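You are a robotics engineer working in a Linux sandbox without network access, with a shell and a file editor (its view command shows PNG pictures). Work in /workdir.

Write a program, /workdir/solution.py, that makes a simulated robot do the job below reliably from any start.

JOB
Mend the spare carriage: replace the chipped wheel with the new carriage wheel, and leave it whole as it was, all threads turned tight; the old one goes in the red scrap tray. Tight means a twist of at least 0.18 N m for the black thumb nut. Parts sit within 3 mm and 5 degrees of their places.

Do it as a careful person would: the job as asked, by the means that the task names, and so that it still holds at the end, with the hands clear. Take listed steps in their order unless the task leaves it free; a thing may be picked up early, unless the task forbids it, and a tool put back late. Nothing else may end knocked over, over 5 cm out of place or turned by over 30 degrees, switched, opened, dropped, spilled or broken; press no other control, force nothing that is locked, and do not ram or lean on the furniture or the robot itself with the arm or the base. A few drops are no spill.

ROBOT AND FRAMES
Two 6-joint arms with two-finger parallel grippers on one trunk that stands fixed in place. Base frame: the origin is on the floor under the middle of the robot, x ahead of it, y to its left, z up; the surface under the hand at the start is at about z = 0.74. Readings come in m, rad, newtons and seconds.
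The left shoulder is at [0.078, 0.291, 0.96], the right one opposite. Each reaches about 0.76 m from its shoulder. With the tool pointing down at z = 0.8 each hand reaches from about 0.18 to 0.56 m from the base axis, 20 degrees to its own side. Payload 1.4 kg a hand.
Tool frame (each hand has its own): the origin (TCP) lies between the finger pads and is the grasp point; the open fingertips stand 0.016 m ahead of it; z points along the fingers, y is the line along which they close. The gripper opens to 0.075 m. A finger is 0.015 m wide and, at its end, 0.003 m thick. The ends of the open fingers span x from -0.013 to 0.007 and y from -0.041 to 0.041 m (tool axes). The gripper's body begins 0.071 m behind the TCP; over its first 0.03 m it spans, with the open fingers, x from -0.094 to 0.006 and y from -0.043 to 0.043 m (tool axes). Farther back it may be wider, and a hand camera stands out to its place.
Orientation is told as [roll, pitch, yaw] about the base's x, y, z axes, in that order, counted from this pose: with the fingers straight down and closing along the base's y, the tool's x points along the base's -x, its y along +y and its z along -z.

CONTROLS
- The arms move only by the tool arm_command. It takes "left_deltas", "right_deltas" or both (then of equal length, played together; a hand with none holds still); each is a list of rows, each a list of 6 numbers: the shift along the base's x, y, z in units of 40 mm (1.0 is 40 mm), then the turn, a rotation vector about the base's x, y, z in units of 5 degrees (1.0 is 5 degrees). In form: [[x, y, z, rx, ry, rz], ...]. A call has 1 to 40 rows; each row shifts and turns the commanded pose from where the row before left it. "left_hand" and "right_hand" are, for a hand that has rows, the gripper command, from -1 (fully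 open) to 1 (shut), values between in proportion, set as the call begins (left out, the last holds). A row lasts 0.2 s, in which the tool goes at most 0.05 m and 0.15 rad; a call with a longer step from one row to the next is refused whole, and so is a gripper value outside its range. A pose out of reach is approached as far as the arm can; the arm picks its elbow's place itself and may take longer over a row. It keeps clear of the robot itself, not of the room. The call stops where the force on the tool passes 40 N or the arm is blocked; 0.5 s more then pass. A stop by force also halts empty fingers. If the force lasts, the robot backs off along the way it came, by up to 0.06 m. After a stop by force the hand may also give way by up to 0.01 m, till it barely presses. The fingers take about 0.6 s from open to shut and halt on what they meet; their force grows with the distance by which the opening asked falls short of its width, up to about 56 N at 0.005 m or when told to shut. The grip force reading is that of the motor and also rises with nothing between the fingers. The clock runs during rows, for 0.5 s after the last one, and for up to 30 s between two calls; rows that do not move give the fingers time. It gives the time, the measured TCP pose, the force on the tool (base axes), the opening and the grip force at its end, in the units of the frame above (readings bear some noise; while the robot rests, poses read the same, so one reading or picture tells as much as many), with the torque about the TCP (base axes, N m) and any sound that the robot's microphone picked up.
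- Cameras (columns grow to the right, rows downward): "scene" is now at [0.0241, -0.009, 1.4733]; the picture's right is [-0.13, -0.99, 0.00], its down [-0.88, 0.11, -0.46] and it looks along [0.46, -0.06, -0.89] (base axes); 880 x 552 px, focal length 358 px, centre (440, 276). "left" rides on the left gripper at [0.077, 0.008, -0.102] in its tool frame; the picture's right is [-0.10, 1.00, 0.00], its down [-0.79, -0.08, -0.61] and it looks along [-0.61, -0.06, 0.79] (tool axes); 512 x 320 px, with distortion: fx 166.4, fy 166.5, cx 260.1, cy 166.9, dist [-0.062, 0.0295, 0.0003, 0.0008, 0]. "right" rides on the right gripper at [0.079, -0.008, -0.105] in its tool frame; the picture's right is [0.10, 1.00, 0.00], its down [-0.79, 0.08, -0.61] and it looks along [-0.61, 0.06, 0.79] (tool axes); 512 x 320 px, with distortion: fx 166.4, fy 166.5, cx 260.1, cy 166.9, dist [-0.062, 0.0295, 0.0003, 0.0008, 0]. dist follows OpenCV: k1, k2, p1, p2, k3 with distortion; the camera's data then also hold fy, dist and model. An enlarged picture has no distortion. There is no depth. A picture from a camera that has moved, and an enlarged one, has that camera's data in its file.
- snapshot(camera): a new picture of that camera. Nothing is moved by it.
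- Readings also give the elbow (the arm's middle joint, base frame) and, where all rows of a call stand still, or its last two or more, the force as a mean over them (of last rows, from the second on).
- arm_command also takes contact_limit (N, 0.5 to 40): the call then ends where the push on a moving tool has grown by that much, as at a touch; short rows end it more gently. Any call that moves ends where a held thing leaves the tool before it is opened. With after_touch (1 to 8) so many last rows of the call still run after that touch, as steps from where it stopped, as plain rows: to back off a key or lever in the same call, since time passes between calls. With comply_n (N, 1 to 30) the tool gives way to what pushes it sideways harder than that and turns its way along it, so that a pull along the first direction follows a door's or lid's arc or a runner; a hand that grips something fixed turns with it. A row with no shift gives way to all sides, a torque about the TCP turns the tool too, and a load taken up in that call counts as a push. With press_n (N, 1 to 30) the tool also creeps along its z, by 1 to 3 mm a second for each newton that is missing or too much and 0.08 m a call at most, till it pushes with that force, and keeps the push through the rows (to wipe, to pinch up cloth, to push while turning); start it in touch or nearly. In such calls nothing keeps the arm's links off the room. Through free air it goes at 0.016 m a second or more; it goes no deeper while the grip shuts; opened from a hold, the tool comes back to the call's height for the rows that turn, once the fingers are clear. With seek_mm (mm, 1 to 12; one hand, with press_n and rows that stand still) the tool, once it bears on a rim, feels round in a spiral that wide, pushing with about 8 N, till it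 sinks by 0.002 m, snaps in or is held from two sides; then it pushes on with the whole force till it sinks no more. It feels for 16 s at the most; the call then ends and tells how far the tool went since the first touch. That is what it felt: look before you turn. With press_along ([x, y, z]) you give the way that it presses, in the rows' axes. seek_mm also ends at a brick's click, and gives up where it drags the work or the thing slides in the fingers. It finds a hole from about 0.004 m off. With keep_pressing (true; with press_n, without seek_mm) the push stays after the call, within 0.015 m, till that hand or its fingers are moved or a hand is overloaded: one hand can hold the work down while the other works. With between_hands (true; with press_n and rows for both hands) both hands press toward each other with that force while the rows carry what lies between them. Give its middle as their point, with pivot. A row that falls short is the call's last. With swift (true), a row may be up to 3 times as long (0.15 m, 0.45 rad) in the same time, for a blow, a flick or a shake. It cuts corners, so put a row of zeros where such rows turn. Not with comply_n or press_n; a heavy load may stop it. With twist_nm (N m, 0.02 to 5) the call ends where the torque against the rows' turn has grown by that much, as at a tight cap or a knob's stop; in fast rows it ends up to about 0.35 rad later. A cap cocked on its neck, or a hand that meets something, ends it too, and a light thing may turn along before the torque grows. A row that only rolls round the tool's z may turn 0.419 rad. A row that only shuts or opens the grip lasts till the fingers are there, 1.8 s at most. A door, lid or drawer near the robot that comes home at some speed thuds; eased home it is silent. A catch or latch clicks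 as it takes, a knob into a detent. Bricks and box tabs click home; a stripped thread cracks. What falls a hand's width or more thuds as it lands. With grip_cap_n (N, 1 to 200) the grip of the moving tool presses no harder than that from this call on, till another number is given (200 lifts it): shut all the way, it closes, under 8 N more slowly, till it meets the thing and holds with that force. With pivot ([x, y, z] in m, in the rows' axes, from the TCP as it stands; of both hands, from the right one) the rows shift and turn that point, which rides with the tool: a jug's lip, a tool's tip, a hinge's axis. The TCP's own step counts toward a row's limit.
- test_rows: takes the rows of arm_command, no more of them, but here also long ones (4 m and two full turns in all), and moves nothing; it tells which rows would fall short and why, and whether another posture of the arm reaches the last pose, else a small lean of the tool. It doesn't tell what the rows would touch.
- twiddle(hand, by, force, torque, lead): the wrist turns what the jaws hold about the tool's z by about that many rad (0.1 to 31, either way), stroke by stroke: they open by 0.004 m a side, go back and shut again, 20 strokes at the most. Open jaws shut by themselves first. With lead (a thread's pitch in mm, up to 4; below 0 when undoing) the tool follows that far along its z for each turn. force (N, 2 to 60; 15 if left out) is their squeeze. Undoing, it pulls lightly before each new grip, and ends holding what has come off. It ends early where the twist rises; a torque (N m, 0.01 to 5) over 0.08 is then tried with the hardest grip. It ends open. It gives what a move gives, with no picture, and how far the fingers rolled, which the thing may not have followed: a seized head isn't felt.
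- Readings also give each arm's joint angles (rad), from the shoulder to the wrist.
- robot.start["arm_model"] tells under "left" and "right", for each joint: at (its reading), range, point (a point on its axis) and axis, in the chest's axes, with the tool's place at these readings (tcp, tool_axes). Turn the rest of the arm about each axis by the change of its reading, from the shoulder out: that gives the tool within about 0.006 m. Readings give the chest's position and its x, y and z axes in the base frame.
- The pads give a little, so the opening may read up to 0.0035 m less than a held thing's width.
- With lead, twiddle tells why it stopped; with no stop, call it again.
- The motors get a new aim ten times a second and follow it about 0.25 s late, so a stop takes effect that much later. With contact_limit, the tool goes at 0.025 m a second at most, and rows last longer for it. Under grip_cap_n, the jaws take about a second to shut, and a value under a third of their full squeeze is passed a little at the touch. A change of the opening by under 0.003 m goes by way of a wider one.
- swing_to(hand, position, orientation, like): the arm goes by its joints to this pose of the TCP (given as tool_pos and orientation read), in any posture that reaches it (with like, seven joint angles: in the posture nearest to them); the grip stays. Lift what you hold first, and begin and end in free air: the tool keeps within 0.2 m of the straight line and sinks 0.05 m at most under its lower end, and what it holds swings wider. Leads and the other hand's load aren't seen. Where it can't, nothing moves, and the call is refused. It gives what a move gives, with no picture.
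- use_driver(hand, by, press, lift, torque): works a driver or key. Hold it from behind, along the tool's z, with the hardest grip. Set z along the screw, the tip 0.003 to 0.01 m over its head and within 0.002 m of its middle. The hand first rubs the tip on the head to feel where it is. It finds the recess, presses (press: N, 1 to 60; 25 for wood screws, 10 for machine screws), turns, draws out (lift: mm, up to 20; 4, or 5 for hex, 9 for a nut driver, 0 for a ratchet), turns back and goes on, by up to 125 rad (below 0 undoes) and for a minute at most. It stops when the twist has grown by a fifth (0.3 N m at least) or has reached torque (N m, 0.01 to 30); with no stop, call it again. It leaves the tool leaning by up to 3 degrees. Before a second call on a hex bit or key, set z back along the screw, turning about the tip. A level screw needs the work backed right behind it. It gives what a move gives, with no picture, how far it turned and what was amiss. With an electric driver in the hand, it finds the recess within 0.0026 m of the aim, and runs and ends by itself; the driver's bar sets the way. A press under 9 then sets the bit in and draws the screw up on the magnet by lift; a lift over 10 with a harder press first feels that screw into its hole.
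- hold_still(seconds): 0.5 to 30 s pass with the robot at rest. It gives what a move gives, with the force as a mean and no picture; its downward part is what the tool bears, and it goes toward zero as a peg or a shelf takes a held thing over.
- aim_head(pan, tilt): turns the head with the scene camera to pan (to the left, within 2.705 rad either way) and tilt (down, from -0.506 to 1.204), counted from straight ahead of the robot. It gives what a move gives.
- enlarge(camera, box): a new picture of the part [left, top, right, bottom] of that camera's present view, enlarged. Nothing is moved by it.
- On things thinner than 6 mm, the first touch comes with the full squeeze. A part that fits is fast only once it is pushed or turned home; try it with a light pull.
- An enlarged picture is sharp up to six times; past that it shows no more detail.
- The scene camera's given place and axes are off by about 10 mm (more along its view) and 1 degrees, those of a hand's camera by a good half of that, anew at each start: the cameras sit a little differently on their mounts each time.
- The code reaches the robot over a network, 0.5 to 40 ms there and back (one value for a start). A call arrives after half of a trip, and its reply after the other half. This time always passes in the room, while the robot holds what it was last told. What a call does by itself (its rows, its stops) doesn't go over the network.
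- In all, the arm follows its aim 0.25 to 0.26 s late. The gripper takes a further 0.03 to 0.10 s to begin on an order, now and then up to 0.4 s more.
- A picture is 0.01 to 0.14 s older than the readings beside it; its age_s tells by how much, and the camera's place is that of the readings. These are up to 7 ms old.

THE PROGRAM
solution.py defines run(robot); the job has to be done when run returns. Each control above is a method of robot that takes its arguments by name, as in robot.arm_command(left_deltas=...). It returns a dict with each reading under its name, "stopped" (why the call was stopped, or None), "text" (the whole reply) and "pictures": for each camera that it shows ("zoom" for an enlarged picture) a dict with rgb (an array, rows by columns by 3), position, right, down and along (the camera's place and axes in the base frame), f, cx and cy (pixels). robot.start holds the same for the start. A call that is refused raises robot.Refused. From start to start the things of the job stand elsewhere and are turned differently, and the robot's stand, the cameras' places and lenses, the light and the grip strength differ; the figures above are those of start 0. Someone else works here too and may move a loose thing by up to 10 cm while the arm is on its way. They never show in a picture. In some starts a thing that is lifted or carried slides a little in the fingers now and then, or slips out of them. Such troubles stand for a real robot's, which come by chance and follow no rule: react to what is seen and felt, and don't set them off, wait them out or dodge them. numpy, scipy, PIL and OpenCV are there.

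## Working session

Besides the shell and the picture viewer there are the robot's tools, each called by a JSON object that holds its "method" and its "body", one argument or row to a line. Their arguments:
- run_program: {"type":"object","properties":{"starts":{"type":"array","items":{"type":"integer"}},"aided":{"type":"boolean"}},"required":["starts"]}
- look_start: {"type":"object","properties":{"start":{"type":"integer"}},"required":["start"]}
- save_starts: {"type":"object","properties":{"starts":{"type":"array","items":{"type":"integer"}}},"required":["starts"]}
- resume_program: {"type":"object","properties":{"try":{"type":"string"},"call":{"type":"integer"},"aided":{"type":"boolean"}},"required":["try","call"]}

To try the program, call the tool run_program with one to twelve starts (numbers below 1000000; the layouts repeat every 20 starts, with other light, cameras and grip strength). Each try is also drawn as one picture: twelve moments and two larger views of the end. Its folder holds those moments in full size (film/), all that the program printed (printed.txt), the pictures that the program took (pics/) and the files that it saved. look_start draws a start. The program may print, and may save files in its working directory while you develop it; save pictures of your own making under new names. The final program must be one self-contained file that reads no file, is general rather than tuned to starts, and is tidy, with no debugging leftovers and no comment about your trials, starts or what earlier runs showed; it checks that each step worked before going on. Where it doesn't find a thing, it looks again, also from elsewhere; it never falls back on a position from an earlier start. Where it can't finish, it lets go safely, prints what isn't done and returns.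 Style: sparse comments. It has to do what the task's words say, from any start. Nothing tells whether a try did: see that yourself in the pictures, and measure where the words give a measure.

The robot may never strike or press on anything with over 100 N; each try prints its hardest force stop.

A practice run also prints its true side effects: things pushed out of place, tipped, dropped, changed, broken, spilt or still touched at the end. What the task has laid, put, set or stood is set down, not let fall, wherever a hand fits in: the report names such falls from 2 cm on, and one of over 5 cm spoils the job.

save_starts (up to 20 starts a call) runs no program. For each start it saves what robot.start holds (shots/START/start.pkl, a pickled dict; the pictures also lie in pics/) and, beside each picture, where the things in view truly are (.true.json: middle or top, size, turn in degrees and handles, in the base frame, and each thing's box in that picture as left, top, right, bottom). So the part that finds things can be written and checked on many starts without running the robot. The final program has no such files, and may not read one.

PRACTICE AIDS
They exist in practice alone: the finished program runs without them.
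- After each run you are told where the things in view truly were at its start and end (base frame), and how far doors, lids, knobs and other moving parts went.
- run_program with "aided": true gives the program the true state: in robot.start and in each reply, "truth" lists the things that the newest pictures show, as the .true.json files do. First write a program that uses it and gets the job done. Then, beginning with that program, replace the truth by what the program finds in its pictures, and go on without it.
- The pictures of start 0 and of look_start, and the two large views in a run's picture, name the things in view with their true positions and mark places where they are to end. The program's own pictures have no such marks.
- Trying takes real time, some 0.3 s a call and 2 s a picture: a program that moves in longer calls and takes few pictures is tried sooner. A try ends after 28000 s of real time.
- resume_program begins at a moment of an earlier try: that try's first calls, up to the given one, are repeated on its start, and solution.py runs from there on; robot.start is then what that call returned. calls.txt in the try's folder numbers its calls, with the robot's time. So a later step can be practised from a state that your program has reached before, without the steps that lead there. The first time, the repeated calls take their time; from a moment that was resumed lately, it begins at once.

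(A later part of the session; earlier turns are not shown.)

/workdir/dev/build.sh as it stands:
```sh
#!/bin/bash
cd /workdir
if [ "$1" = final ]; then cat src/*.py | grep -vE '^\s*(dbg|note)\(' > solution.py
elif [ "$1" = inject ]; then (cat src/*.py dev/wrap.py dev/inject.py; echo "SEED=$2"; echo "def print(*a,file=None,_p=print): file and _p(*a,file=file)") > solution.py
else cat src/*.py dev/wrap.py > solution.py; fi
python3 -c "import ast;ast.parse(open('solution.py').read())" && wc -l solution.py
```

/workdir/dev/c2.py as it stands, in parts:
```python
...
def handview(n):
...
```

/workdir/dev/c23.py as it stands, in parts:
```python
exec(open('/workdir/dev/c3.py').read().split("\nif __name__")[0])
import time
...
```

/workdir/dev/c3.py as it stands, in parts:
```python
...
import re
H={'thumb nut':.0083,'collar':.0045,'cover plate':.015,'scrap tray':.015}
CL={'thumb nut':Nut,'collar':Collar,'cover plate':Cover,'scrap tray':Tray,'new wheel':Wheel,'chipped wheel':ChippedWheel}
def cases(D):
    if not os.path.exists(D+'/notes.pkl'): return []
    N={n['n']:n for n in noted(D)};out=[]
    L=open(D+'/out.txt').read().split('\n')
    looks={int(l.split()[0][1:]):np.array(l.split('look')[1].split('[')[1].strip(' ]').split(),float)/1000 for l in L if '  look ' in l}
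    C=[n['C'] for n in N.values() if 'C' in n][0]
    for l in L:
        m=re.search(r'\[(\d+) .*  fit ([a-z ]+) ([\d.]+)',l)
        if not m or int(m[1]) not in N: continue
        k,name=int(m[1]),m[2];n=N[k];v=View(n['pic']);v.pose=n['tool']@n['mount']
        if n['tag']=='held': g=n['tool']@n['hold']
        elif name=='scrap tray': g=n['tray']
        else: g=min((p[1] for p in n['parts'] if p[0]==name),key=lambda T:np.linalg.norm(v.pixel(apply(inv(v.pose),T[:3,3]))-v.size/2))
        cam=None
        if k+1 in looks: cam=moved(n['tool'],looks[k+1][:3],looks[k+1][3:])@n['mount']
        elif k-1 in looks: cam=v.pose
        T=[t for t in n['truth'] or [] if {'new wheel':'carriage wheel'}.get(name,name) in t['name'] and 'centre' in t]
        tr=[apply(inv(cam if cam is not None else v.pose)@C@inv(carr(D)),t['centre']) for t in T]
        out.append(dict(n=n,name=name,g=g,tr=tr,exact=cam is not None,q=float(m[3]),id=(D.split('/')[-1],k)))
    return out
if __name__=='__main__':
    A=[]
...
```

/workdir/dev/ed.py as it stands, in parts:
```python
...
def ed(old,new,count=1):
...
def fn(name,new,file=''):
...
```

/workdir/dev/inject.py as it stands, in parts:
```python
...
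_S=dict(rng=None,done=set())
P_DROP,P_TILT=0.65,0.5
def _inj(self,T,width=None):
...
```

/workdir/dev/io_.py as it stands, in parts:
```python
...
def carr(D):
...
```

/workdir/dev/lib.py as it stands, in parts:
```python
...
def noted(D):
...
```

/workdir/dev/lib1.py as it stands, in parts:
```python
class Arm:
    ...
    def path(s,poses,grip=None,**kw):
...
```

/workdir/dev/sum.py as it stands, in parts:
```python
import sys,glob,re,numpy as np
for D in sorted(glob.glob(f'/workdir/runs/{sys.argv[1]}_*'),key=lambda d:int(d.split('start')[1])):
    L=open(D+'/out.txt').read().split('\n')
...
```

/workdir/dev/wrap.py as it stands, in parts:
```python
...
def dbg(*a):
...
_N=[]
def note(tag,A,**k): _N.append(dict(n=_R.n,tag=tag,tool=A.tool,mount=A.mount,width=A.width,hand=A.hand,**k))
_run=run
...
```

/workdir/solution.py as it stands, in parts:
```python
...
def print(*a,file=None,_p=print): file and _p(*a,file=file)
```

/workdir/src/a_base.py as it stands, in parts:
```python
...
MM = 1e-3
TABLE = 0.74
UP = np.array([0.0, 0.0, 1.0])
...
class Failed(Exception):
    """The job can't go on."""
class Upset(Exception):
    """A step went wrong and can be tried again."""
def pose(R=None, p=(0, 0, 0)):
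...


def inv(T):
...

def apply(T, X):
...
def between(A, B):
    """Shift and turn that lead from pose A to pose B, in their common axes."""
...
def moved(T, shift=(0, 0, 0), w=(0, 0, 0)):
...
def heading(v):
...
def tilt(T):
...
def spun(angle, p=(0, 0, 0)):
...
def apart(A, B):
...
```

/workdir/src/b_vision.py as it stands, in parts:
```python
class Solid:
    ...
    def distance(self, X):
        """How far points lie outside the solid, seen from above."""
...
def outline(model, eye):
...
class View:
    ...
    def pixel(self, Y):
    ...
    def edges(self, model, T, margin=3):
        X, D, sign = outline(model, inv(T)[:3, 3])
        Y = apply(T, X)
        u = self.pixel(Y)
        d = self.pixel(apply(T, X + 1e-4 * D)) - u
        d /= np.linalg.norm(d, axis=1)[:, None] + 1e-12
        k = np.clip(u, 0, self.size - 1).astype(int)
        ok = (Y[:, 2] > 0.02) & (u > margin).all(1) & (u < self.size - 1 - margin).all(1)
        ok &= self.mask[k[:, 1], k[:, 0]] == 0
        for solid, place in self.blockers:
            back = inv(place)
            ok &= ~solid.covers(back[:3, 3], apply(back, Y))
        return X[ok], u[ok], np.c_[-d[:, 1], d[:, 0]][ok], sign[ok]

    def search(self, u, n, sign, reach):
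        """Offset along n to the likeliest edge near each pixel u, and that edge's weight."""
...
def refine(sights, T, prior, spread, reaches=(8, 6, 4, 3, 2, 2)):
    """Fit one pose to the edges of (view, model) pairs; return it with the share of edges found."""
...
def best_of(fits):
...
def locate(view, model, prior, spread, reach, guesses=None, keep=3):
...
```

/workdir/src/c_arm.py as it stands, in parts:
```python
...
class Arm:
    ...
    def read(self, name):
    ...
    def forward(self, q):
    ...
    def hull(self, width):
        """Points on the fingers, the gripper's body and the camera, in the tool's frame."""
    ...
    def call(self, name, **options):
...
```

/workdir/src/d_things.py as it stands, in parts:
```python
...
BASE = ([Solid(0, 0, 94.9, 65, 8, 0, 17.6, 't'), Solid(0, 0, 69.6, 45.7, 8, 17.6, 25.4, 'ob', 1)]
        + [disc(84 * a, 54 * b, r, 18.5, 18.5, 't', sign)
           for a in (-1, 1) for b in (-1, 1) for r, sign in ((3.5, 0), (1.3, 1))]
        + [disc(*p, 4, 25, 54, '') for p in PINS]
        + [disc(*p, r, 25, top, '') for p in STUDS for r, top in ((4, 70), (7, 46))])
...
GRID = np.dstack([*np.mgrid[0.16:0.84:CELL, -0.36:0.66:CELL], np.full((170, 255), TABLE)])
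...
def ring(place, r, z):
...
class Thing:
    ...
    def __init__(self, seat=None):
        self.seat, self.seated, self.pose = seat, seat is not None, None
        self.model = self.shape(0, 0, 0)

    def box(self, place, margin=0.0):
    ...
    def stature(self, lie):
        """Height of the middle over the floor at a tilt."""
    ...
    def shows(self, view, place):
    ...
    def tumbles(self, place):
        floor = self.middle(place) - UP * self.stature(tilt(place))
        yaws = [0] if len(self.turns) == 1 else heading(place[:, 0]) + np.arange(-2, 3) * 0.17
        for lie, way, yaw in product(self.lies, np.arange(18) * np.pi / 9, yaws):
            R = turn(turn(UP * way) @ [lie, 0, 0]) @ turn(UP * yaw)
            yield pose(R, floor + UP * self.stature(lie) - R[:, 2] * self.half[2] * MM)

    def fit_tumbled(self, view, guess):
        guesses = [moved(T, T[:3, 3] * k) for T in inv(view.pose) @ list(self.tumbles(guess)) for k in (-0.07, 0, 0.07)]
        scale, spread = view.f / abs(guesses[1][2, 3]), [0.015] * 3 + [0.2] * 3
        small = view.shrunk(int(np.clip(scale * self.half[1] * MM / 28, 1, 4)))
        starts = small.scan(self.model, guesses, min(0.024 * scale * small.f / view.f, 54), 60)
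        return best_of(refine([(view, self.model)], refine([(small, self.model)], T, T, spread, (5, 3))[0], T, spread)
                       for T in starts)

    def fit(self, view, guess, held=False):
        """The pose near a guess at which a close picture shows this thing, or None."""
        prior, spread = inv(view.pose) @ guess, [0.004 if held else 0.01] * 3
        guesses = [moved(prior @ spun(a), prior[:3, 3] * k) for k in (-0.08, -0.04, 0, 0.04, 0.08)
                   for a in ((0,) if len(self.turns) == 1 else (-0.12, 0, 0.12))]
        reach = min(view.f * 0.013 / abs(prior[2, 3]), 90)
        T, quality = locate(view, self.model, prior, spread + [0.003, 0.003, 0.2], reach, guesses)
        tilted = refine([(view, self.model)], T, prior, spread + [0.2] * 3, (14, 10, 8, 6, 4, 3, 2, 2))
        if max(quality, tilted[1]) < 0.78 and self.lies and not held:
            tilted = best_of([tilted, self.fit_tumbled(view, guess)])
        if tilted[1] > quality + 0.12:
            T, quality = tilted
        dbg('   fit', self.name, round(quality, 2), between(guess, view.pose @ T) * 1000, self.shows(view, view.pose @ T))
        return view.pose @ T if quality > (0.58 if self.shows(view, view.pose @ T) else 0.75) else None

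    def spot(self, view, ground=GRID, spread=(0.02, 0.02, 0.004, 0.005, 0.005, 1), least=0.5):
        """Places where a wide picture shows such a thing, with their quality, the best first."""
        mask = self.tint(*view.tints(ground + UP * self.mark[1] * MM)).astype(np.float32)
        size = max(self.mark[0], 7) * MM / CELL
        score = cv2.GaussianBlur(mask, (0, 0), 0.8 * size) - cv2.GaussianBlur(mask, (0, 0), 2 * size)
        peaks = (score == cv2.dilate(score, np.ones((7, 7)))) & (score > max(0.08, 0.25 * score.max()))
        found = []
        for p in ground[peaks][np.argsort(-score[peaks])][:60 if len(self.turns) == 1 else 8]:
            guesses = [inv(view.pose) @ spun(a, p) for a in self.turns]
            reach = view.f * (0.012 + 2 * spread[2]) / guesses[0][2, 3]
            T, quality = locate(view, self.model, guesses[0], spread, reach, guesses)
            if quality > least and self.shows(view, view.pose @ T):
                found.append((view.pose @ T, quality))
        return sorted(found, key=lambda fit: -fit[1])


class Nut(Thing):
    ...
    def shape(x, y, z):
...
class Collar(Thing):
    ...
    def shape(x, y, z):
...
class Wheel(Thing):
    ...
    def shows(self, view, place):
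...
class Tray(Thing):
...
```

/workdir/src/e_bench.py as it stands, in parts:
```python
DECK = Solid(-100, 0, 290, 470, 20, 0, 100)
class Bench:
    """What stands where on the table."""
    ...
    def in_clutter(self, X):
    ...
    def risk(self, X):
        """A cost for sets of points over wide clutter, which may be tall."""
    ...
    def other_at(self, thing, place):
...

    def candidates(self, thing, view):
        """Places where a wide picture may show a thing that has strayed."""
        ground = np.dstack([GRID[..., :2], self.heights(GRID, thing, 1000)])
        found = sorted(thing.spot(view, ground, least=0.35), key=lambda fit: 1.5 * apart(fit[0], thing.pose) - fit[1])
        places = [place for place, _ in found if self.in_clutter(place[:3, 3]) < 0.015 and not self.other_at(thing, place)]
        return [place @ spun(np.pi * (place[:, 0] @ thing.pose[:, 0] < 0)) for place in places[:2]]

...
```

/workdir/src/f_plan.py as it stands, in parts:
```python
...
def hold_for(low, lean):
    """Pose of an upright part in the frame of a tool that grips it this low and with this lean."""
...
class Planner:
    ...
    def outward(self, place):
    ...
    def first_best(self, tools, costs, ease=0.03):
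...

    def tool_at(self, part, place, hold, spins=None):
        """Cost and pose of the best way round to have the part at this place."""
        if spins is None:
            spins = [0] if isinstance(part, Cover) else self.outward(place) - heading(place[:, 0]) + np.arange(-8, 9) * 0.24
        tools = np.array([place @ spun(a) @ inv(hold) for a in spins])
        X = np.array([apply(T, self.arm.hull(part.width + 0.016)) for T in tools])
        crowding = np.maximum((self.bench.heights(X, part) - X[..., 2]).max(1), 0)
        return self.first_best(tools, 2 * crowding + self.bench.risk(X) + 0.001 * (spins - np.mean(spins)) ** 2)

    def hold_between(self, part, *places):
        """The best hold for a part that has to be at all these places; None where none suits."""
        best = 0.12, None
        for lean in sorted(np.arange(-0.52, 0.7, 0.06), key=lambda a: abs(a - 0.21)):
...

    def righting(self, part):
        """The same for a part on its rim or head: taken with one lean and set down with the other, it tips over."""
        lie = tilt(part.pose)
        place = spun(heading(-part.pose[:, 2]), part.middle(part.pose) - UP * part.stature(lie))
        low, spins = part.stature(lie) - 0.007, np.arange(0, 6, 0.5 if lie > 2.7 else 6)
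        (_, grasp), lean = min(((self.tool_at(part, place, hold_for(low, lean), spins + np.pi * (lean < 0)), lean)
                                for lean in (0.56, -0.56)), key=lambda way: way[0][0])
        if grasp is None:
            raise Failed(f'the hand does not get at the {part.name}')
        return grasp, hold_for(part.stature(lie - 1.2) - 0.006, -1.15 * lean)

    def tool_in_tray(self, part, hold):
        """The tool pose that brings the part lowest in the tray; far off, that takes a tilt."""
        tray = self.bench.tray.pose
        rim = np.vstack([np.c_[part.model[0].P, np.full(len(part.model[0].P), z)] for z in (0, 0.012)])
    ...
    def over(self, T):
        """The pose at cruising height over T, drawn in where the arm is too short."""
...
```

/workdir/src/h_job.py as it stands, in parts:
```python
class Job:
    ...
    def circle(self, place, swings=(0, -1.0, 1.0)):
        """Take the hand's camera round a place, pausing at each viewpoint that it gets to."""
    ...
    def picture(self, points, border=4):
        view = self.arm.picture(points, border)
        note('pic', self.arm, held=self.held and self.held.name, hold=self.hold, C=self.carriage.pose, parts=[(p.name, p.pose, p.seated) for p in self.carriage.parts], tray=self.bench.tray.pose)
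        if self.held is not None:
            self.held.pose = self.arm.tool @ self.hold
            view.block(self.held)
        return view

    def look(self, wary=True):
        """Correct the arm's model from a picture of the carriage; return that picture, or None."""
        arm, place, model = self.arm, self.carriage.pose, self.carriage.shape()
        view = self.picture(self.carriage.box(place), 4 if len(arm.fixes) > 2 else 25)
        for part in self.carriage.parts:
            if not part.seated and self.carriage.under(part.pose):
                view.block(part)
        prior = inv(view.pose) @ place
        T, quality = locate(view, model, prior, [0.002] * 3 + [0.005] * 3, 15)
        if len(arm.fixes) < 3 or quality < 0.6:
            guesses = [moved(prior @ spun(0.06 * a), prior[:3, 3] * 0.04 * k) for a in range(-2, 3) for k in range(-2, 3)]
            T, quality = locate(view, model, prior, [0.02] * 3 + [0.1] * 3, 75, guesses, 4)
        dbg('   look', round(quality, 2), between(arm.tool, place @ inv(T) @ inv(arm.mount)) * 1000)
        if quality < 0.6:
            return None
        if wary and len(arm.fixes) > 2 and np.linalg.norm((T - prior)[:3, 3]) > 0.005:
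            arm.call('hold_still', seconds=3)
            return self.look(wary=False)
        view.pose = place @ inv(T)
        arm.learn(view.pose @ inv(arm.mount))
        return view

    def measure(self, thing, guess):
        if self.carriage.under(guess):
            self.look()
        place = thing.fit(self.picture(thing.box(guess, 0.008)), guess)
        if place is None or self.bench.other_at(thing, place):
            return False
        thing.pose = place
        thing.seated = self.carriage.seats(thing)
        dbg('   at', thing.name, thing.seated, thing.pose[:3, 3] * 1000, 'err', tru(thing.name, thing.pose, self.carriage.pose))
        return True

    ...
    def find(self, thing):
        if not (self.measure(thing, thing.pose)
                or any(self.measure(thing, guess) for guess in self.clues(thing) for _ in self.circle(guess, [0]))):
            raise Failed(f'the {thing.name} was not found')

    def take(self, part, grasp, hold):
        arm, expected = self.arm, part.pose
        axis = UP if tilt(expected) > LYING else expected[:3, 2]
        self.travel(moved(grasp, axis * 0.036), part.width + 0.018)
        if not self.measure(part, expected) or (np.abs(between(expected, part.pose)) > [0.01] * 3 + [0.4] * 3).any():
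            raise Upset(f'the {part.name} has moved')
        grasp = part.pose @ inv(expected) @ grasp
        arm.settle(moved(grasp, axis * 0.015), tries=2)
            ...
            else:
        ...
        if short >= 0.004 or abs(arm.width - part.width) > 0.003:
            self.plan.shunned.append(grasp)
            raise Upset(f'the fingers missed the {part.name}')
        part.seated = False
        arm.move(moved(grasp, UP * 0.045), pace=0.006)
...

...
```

View /workdir/dev/t.png

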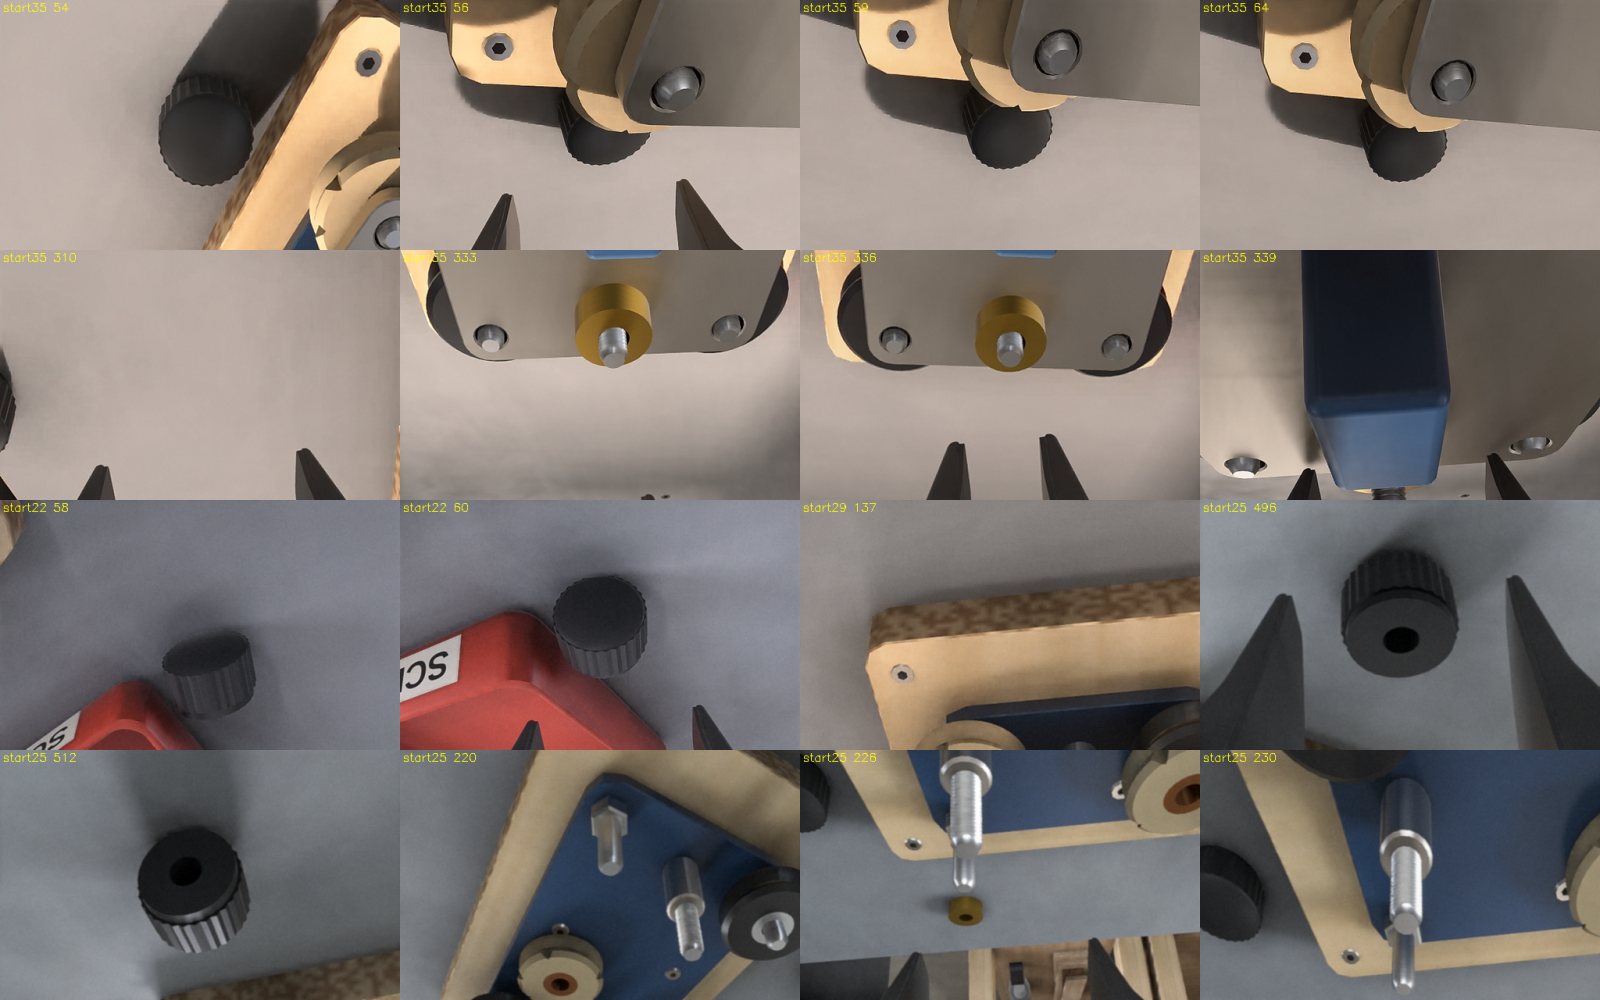

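```bash
cd /workdir && python3 - <<'E'
exec(open('dev/ed.py').read())
fn('send','''
    def rows(self, path, swift):
        poses = [self.forward(q)[0] for q in [self.aim, *path]]
        for way in map(between, poses, poses[1:]):
            n = int(max(np.linalg.norm(way[:3]) / 0.049, np.linalg.norm(way[3:]) / 0.148) / (3 if swift else 1)) + 1
            yield from [(np.r_[way[:3] / 0.04, np.degrees(way[3:]) / 5] / n).tolist()] * n

    def send(self, path, width=None, **options):
        """Play a list of joint aims, one for each row."""
        if width is not None:
            options[f'{self.hand}_hand'] = float(np.clip(1 - 2 * width / 0.075, -1, 1))
        rows = list(self.rows(path, options.get('swift')))
        for k in range(0, len(rows), 40):
            reply = self.call('arm_command', **options, **{f'{self.hand}_deltas': rows[k:k + 40]})
            if reply['stopped'] or 'out of reach' in reply['text']:
                self.aim = self.q
                raise Upset(reply['stopped'] or 'the arm fell short')
        self.aim = path[-1]
''')
fn('block','''
    def block(self, place, solids):
        self.blockers += [(solid, inv(place) @ self.pose) for solid in solids if solid.hides]
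''')
ed('''        for solid, place in self.blockers:
            back = inv(place)
''','''        for solid, back in self.blockers:
''')
ed("view.block(self.held)","view.block(self.held.pose, self.held.model)")
ed("view.block(part)","view.block(part.pose, part.model)")
fn('heights','''
    def solids(self, without):
        others = [(part.pose, part.model) for part in self.carriage.parts if part is not without]
        return [(self.carriage.pose, BASE)] + [(self.tray.pose, Tray.walls)] * (without is not self.tray) + others

    def heights(self, X, without=None, slope=3):
        """Height of what stands at or near each point, with a sloping skirt round every solid."""
        top = TABLE + 0.016 * (self.in_clutter(X) > 0) * (slope < 10)
        for place, solids in self.solids(without) + [(pose(p=self.arm.shift + UP * TABLE), [DECK])] * (slope < 10):
            local = apply(inv(place), X)
            for solid in solids:
                if solid.hides:
                    top = np.maximum(top, place[2, 3] + solid.z[1] - slope * np.maximum(solid.distance(local) - 0.002, 0))
        return top
''')
ed('''    def candidates(''','''    def may_lie(self, thing, place):
        """Whether a thing would rest there, neither afloat nor inside another."""
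        middle = thing.middle(place)
        tops = self.heights(np.vstack([ring(pose(p=middle), thing.half[1] * k, 0) for k in (0.5, 0.8, 1.1)]), thing, 1000)
        floor = middle[2] - thing.stature(tilt(place))
        return tops.min() - 0.011 < floor < tops.max() + 0.02 and not self.other_at(thing, place)

    def candidates(''')
ed('''        place = thing.fit(self.picture(thing.box(guess, 0.008)), guess)
        if place is None or self.bench.other_at(thing, place):''','''        view = self.picture(thing.box(guess, 0.008))
        note('fit', self.arm, name=thing.name, guess=guess, bench=self.bench)
        for place, solids in self.bench.solids(thing) if not thing.seated else ():
            view.block(place, solids)
        place = thing.fit(view, guess)
        if place is None or not self.bench.may_lie(thing, place):''')
fn('fit','''
    def fit(self, view, guess, held=False):
        """The pose near a guess at which a close picture shows this thing, or None."""
        prior, spread = inv(view.pose) @ guess, [0.004 if held else 0.01] * 3
        guesses = [moved(prior @ spun(a), prior[:3, 3] * k) for k in (-0.08, -0.04, 0, 0.04, 0.08)
                   for a in ((0,) if self.round else (-0.12, 0, 0.12))]
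        reach = min(view.f * 0.013 / abs(prior[2, 3]), 90)
        T, quality = locate(view, self.model, prior, spread + [0.003, 0.003, 0.2], reach, guesses)
        tilted = refine([(view, self.model)], T, prior, spread + [0.2] * 3, (14, 10, 8, 6, 4, 3, 2, 2))
        fits = [self.rated(view, T, quality), self.rated(view, *tilted, 0.12)]
        if best_of(fits)[1] < 0.75 and self.lies and not held:
            fits += [self.rated(view, *fit, 0.14) for fit in self.tumbled_fits(view, guess)]
        T, rating = best_of(fits)
        dbg('   fit', self.name, round(rating, 2), between(guess, view.pose @ T) * 1000, self.shows(view, view.pose @ T))
        return view.pose @ T @ spun(self.round * heading((inv(T) @ prior)[:, 0])) if rating > 0.56 else None
''','d')
ed('''    def fit_tumbled(self, view, guess):''','''    def rated(self, view, T, quality, doubt=0.0):
        """A fit, with its quality lowered where the colour is wrong or little is in sight."""
        hidden = 1 - len(view.edges(self.model, T)[0]) / max(len(outline(self.model, inv(T)[:3, 3])[0]), 1)
        return T, quality - doubt - 0.2 * (not self.shows(view, view.pose @ T)) - max(hidden + 2 * doubt - 0.5, 0)

    def tumbled_fits(self, view, guess):''')
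ed('''        return best_of(refine([(view, self.model)], refine([(small, self.model)], T, T, spread, (5, 3))[0], T, spread)
                       for T in starts)''','''        for T in starts:
            yield refine([(view, self.model)], refine([(small, self.model)], T, T, spread, (5, 3))[0], T, spread)''')
ed("[0] if len(self.turns) == 1 else","[0] if self.round else")
ed("60 if len(self.turns) == 1 else","60 if self.round else")
ed("self.model = self.shape(0, 0, 0)","self.model, self.round = self.shape(0, 0, 0), len(self.turns) == 1")
ed("for _ in self.circle(guess, [0]))","for _ in self.circle(guess))")
ed('''            raise Upset(f'the {part.name} has moved')
        grasp = part''','''            self.plan.shunned.append(grasp)
            raise Upset(f'the {part.name} has moved')
        grasp = part''')
fn('tool_at','''
    def tool_at(self, part, place, hold, spins=None):
        """Cost and pose of the best way round to have the part at this place."""
        if spins is None:
            spins = self.outward(place) - heading(place[:, 0]) + np.arange(-8, 9) * 0.24 if part.round else [0]
        tools = np.array([place @ spun(a) @ inv(hold) for a in spins])
        X = np.array([apply(T, self.arm.hull(part.width + 0.016)) for T in tools])
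        sight = np.linspace(part.middle(place), (tools @ self.arm.mount)[:, :3, 3] + UP * 0.036, 16, axis=1)[:, 2:]
        crowding, hiding = (np.maximum((self.bench.heights(P, part) - P[..., 2]).max(1), 0) for P in (X, sight))
        costs = 2 * crowding + 0.3 * hiding + self.bench.risk(X) + 0.001 * (spins - np.mean(spins)) ** 2
        return self.first_best(tools, costs)
''')
fn('righting','''
    def righting(self, part):
        """The same for a part on its rim or head: taken with one lean and set down with another, it tips over."""
        lie, ways = tilt(part.pose), []
        place = spun(heading(-part.pose[:, 2]), part.middle(part.pose) - UP * part.stature(lie))
        for side, lean in product((1, -1), np.arange(-0.56, 0.6, 0.14)):
            spins = np.arange(-6, 6) * 0.52 if lie > 2.7 else [np.pi * (side < 0)]
            cost, grasp = self.tool_at(part, place, hold_for(part.stature(lie) - 0.007, side * lean), spins)
            ways.append((cost - 0.015 * lie * lean, grasp, hold_for(part.stature(lie - lean - 0.62) - 0.006, -0.62 * side)))
        _, grasp, hold = min(ways, key=lambda way: way[0])
        if grasp is None:
            raise Failed(f'the hand does not get at the {part.name}')
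        return grasp, hold
''')
s=open('dev/wrap.py').read()
s=s.replace("def note(tag,A,**k): _N","def note(tag,A,bench=None,**k):\n    if bench: k['B']=dict(C=bench.carriage.pose,tray=bench.tray.pose,parts=[(p.name,p.pose,p.seated,p.seat) for p in bench.carriage.parts])\n    if tag=='fit': return _N[-1].update(k)\n    _N")
open('dev/wrap.py','w').write(s)
E
cat dev/c16.py
```

```text
exec(open('dev/c13.py').read().split("if __name__")[0])
import time
off=float(sys.argv[1]);ims=[]
for s,D,v,A,B in benches():
    P=Planner(A,B);c=B.carriage
    A.offsets[3]=off;A.shift=(A.home-A.pose_at(A.zero))[:3,3]+(c.pose-carr(D))[:3,3]
    im=np.nan_to_num(np.dstack(v.tints(GRID)))*120;im[...,1]+=40*(B.room>0);im=np.clip(im,0,255).astype(np.uint8).copy()
    def desc(part,place,hold):
        cost,T=P.tool_at(part,place,hold);a=heading(-T[:,0]@spun(P.outward(place)));return ('%.1f/'%a if abs(a)>.5 else '')+'%.0f'%(cost*1000)
    def lean(h): return '%.2f'%np.arctan2(-h[0,2],-h[2,2])
    out=[str(s)];t0=time.time()
    for part in c.nuts+c.collars+[c.cover]:
        b=B.berth(part);h=P.hold_between(part,part.pose,b)
        if part is c.nuts[1] or part is c.cover: out+=[lean(h),desc(part,part.pose,h),desc(part,b,h)]
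        if isinstance(part,Nut): out+=['sw%.1f'%Wrench(A,part.pose,h).swing]
        part.pose=b;part.seated=False
        im[part.model[0].distance(apply(inv(b),GRID))<0]=(255,255,0)
    old=c.wheels[0];h=P.hold_between(old,old.pose);t1=time.time()
    T=P.tool_in_tray(old,h);t2=time.time()
    out+=['| fall %.0f tilt %.0f lean %.2f bend %.2f j6 %.1f'%((apply(T@h,UP*.007)[2]-B.tray.pose[2,3]-.011)*1000,np.degrees(tilt(T@h)),np.pi-tilt(T),A.bend(T),A.joints_for(T,A.zero)[5])+str((apply(inv(B.tray.pose)@T@h,UP*.007)[:2]*1000).round().astype(int)) if T is not None else 'NOTRAY']
    seat=old.pose;old.pose=B.tray.pose
    h=P.hold_between(B.spare,B.spare.pose,seat);out+=['| new',lean(h),desc(B.spare,B.spare.pose,h),desc(B.spare,seat,h),'t %.0f'%(t2-t1)]
    print(' '.join(out).replace('0.','.'))
    ims.append(label(cv2.resize(im[::-1,::-1],None,fx=1.1,fy=1.1),s))
tile(ims,5,f'dev/t{int(off>0)}.png')
```

```bash
cd /workdir && nproc && cat > dev/c24.py <<'E'
exec(open('/workdir/dev/c3.py').read().split("\nif __name__")[0])
from multiprocessing import Pool
Q=[]
def dbg(*a): Q.append(a)
def bench_of(n,D):
    B=Bench(None,None);B.carriage.pose=n['C'];B.tray.pose=n['tray'];B.clutter=np.zeros(GRID.shape[:2]);B.carriage.parts=[]
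    for nm,p,s in n['parts']:
        t=CL[nm]();t.pose=p;t.seated=s;B.carriage.parts.append(t)
    return B
def one(D,only=None):
    N={n['n']:n for n in noted(D)};out=[];C=[n['C'] for n in N.values() if 'C' in n][0]
    for l in open(D+'/out.txt'):
        m=re.search(r'\[(\d+) .*  fit ([a-z ]+) (-?[\d.]+)',l)
        if not m or int(m[1]) not in N or only and int(m[1]) not in only: continue
        k,name=int(m[1]),m[2];n=N[k];v=handview(n);held=n['tag']=='held'
        if held: th=CL[name]();g=n['tool']@n['hold']
        else:
            B=bench_of(n,D);off=lambda T:np.linalg.norm(v.pixel(apply(inv(v.pose),T[:3,3]))-v.size/2)
            th=B.tray if name=='scrap tray' else min((p for p in B.carriage.parts if p.name==name),key=lambda p:off(p.pose)+60*p.seated)
            g=n.get('guess',th.pose)
            if 'guess' not in n and off(g)>110:
                r=v.pose[:3,3]+np.linspace(.05,.5,400)[:,None]*(v.pose[:3,:3]@np.r_[(v.size/2-v.c)/v.f,1])
                r=r[np.argmax(r[:,2]<B.heights(r,th,1000)+th.half[2]*MM)];g=pose(C[:3,:3],r-UP*th.half[2]*MM)
            if n['held']: v.block(n['tool']@n['hold'],CL[n['held']]().model)
            if not th.seated:
                for a in B.solids(th): v.block(*a)
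        p=th.fit(v,g,held);ok=p is not None and (held or B.may_lie(th,p))
        T=[(apply(C@inv(carr(D)),t['centre']),t['tilt']) for t in n['truth'] or [] if {'new wheel':'carriage wheel'}.get(name,name) in t['name'] and 'centre' in t]
        near=lambda P:min(((np.linalg.norm(th.middle(P)-t)*1000,a) for t,a in T),default=(999,0))
        out.append(dict(id=f'{D[-12:].replace("start","").strip("/s")}:{k}',name=name,held=held,old=float(m[3]),q=Q[-1][2],ok=ok,none=p is None,g=near(g),e=near(p) if p is not None else None,tilt=np.degrees(tilt(p)) if p is not None else 0,**(dict(v=v,p=p,th=th) if only else {})))
    return out
if __name__=='__main__':
    with Pool(4) as P: R=sum(P.map(one,sorted(glob.glob(f'/workdir/runs/{sys.argv[1]}_*'))),[])
    for name in CL:
        for h in (0,1):
            q=[r['q'] for r in R if r['name']==name and r['held']==h and r['g'][0]<15]
            if q: print(name,h,len(q),np.percentile(q,[0,2,10,50]))
    f=lambda r:f"{r['id']} {r['name'][:3]} {r['old']}>{r['q']} g{r['g'][0]:.0f}"+(f" e{r['e'][0]:.0f} t{r['tilt']:.0f}/{r['e'][1]}" if r['e'] else f" t{r['g'][1]}")
    print('MISSED',' | '.join(f(r) for r in R if not r['ok'] and r['g'][0]<22).replace('0.','.'))
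    print('FALSE',' | '.join(f(r) for r in R if r['ok'] and r['name']!='scrap tray' and (r['e'][0]>9 or min(abs(r['tilt']-r['e'][1]),abs(180-r['tilt']-r['e'][1])+99*('nut' in r['name']))>9)).replace('0.','.'))
E
OMP_NUM_THREADS=1 python3 dev/c24.py '01[78]'; grep -h 'at scrap' runs/01[3678]_*/out.txt | sed 's/\[ */[/g' | awk '{print $9}' | tr -d ']' | sort -n | sed -n '1p;$p'
```

```text
2
734.6
751.8multiprocessing.pool.RemoteTraceback: 
"""
Traceback (most recent call last):
  File "/workdir/dev/c24.py", line 27, in one
    p=th.fit(v,g,held);ok=p is not None and (held or B.may_lie(th,p))
                                                     ~~~~~~~~~^^^^^^
  File "/workdir/src/e_bench.py", line 77, in may_lie
    tops = self.heights(np.vstack([ring(pose(p=middle), thing.half[1] * k, 0) for k in (0.5, 0.8, 1.1)]), thing, 1000)
  File "/workdir/src/e_bench.py", line 95, in heights
    for place, solids in self.solids(without) + [(pose(p=self.arm.shift + UP * TABLE), [DECK])] * (slope < 10):
                                                         ^^^^^^^^^^^^^^
AttributeError: 'NoneType' object has no attribute 'shift'
"""

The above exception was the direct cause of the following exception:

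Traceback (most recent call last):
  File "/workdir/dev/c24.py", line 33, in <module>
    with Pool(4) as P: R=sum(P.map(one,sorted(glob.glob(f'/workdir/runs/{sys.argv[1]}_*'))),[])
                             ~~~~~^^^^^^^^^^^^^^^^^^^^^^^^^^^^^^^^^^^^^^^^^^^^^^^^^^^^^^^^^
AttributeError: 'NoneType' object has no attribute 'shift'
```

```bash
cd /workdir && sed -i "s/B=Bench(None,None)/B=Bench(None,type('A',(),dict(shift=np.zeros(3))))/; s/Pool(4)/Pool(2)/" dev/c24.py && time OMP_NUM_THREADS=1 python3 dev/c24.py '01[78]'
```

```text
thumb nut 0 168 [0.54 0.68 0.76 0.88]
thumb nut 1 46 [0.41 0.58 0.7  0.76]
collar 0 130 [0.85 0.86 0.89 0.95]
collar 1 50 [0.8  0.85 0.9  0.98]
cover plate 0 64 [0.63 0.66 0.86 0.91]
cover plate 1 24 [0.57 0.59 0.63 0.69]
scrap tray 0 28 [0.81 0.82 0.84 0.92]
new wheel 0 29 [0.86 0.87 0.89 0.99]
new wheel 1 14 [0.8  0.8  0.82 0.88]
chipped wheel 0 29 [0.6  0.64 0.78 0.85]
MISSED 017_32:386 thu .91>.95 g1 e1 t0/0 | 017_32:405 thu .93>.83 g18 e1 t1/0 | 017_32:408 thu .85>.85 g1 e1 t0/0 | 017_37:187 thu .41>.41 g5 t105 | 017_39:167 col .36>.36 g15 t0 | 018_35:56 thu .4>.54 g6 t0
FALSE 017_33:255 chi .18>.84 g15 e14 t1/0 | 018_35:54 thu .91>.77 g2 e6 t16/0 | 018_35:61 thu .42>.62 g6 e5 t16/0 | 018_36:55 thu 1.0>.75 g35 e2 t74/90
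real	5m18.040s
user	8m35.768s
sys	0m3.907s
```

```bash
cd /workdir && python3 - <<'E'
exec(open('dev/ed.py').read())
ed("max(hidden + 2 * doubt - 0.5, 0)","max(hidden + 3 * doubt - 0.68, 0)")
ed("def measure(self, thing, guess):","def measure(self, thing, guess, again=True):")
ed('''        thing.pose = place
        thing.seated''','''        if again and apart(place, guess) > 0.012:
            return self.measure(thing, place, False)
        thing.pose = place
        thing.seated''')
E
(OMP_NUM_THREADS=1 python3 dev/c16.py 0.0 > /tmp/new.txt) & mkdir -p /tmp/old && sed 's#/workdir/src#/tmp/src_017#g' dev/lib.py > /tmp/old/lib.py && sed "s#open('[a-z/]*dev/lib.py')#open('/tmp/old/lib.py')#" dev/c13.py > /tmp/old/c13.py && sed "s#dev/c13.py#/tmp/old/c13.py#" dev/c16.py > /tmp/old/c16.py && head -1 /tmp/old/c13.py && OMP_NUM_THREADS=1 python3 /tmp/old/c16.py 0.0 > /tmp/old.txt; wait; f(){ sed 's/| fall[^|]*//; s/ t [0-9]*$//' $1; }; diff <(f /tmp/old.txt) <(f /tmp/new.txt) | grep '^[<>]'
```

```text
exec(open('/tmp/old/lib.py').read())
< 15 sw1.5 .20 0 0 sw1.5 .68 5 0 | new .02 6 .7/1
> 15 sw1.5 .20 0 0 sw1.5 .68 5 0 | new -.04 5 1.0/1
> 16 sw1.5 .26 0 0 sw1.5 .20 0 -.8/0 | new .20 0 0
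> 17 sw1.5 .44 0 0 sw1.0 .26 0 -.8/0 | new .20 0 0
> 18 sw1.5 .26 0 0 sw1.5 .20 0 -.7/0 | new .20 -.7/1 0
> 19 sw1.5 .20 0 0 sw1.5 .20 0 -.7/0 | new .32 0 0Traceback (most recent call last):
  File "/tmp/old/c16.py", line 4, in <module>
    for s,D,v,A,B in benches():
                     ~~~~~~~^^
  File "<string>", line 9, in benches
  File "/tmp/src_017/e_bench.py", line 33, in survey
    raise Failed('the ' + next(t.name for t in (carriage, self.spare, self.tray) if t.pose is None) + ' was not found')
Failed: the new wheel was not found
```

```bash
cd /workdir && sed -i 's/P_DROP,P_TILT=0.65,0.5/P_DROP,P_TILT=0.65,0.0/' dev/inject.py && bash dev/build.sh inject 1
```

```text
1517 solution.py
```

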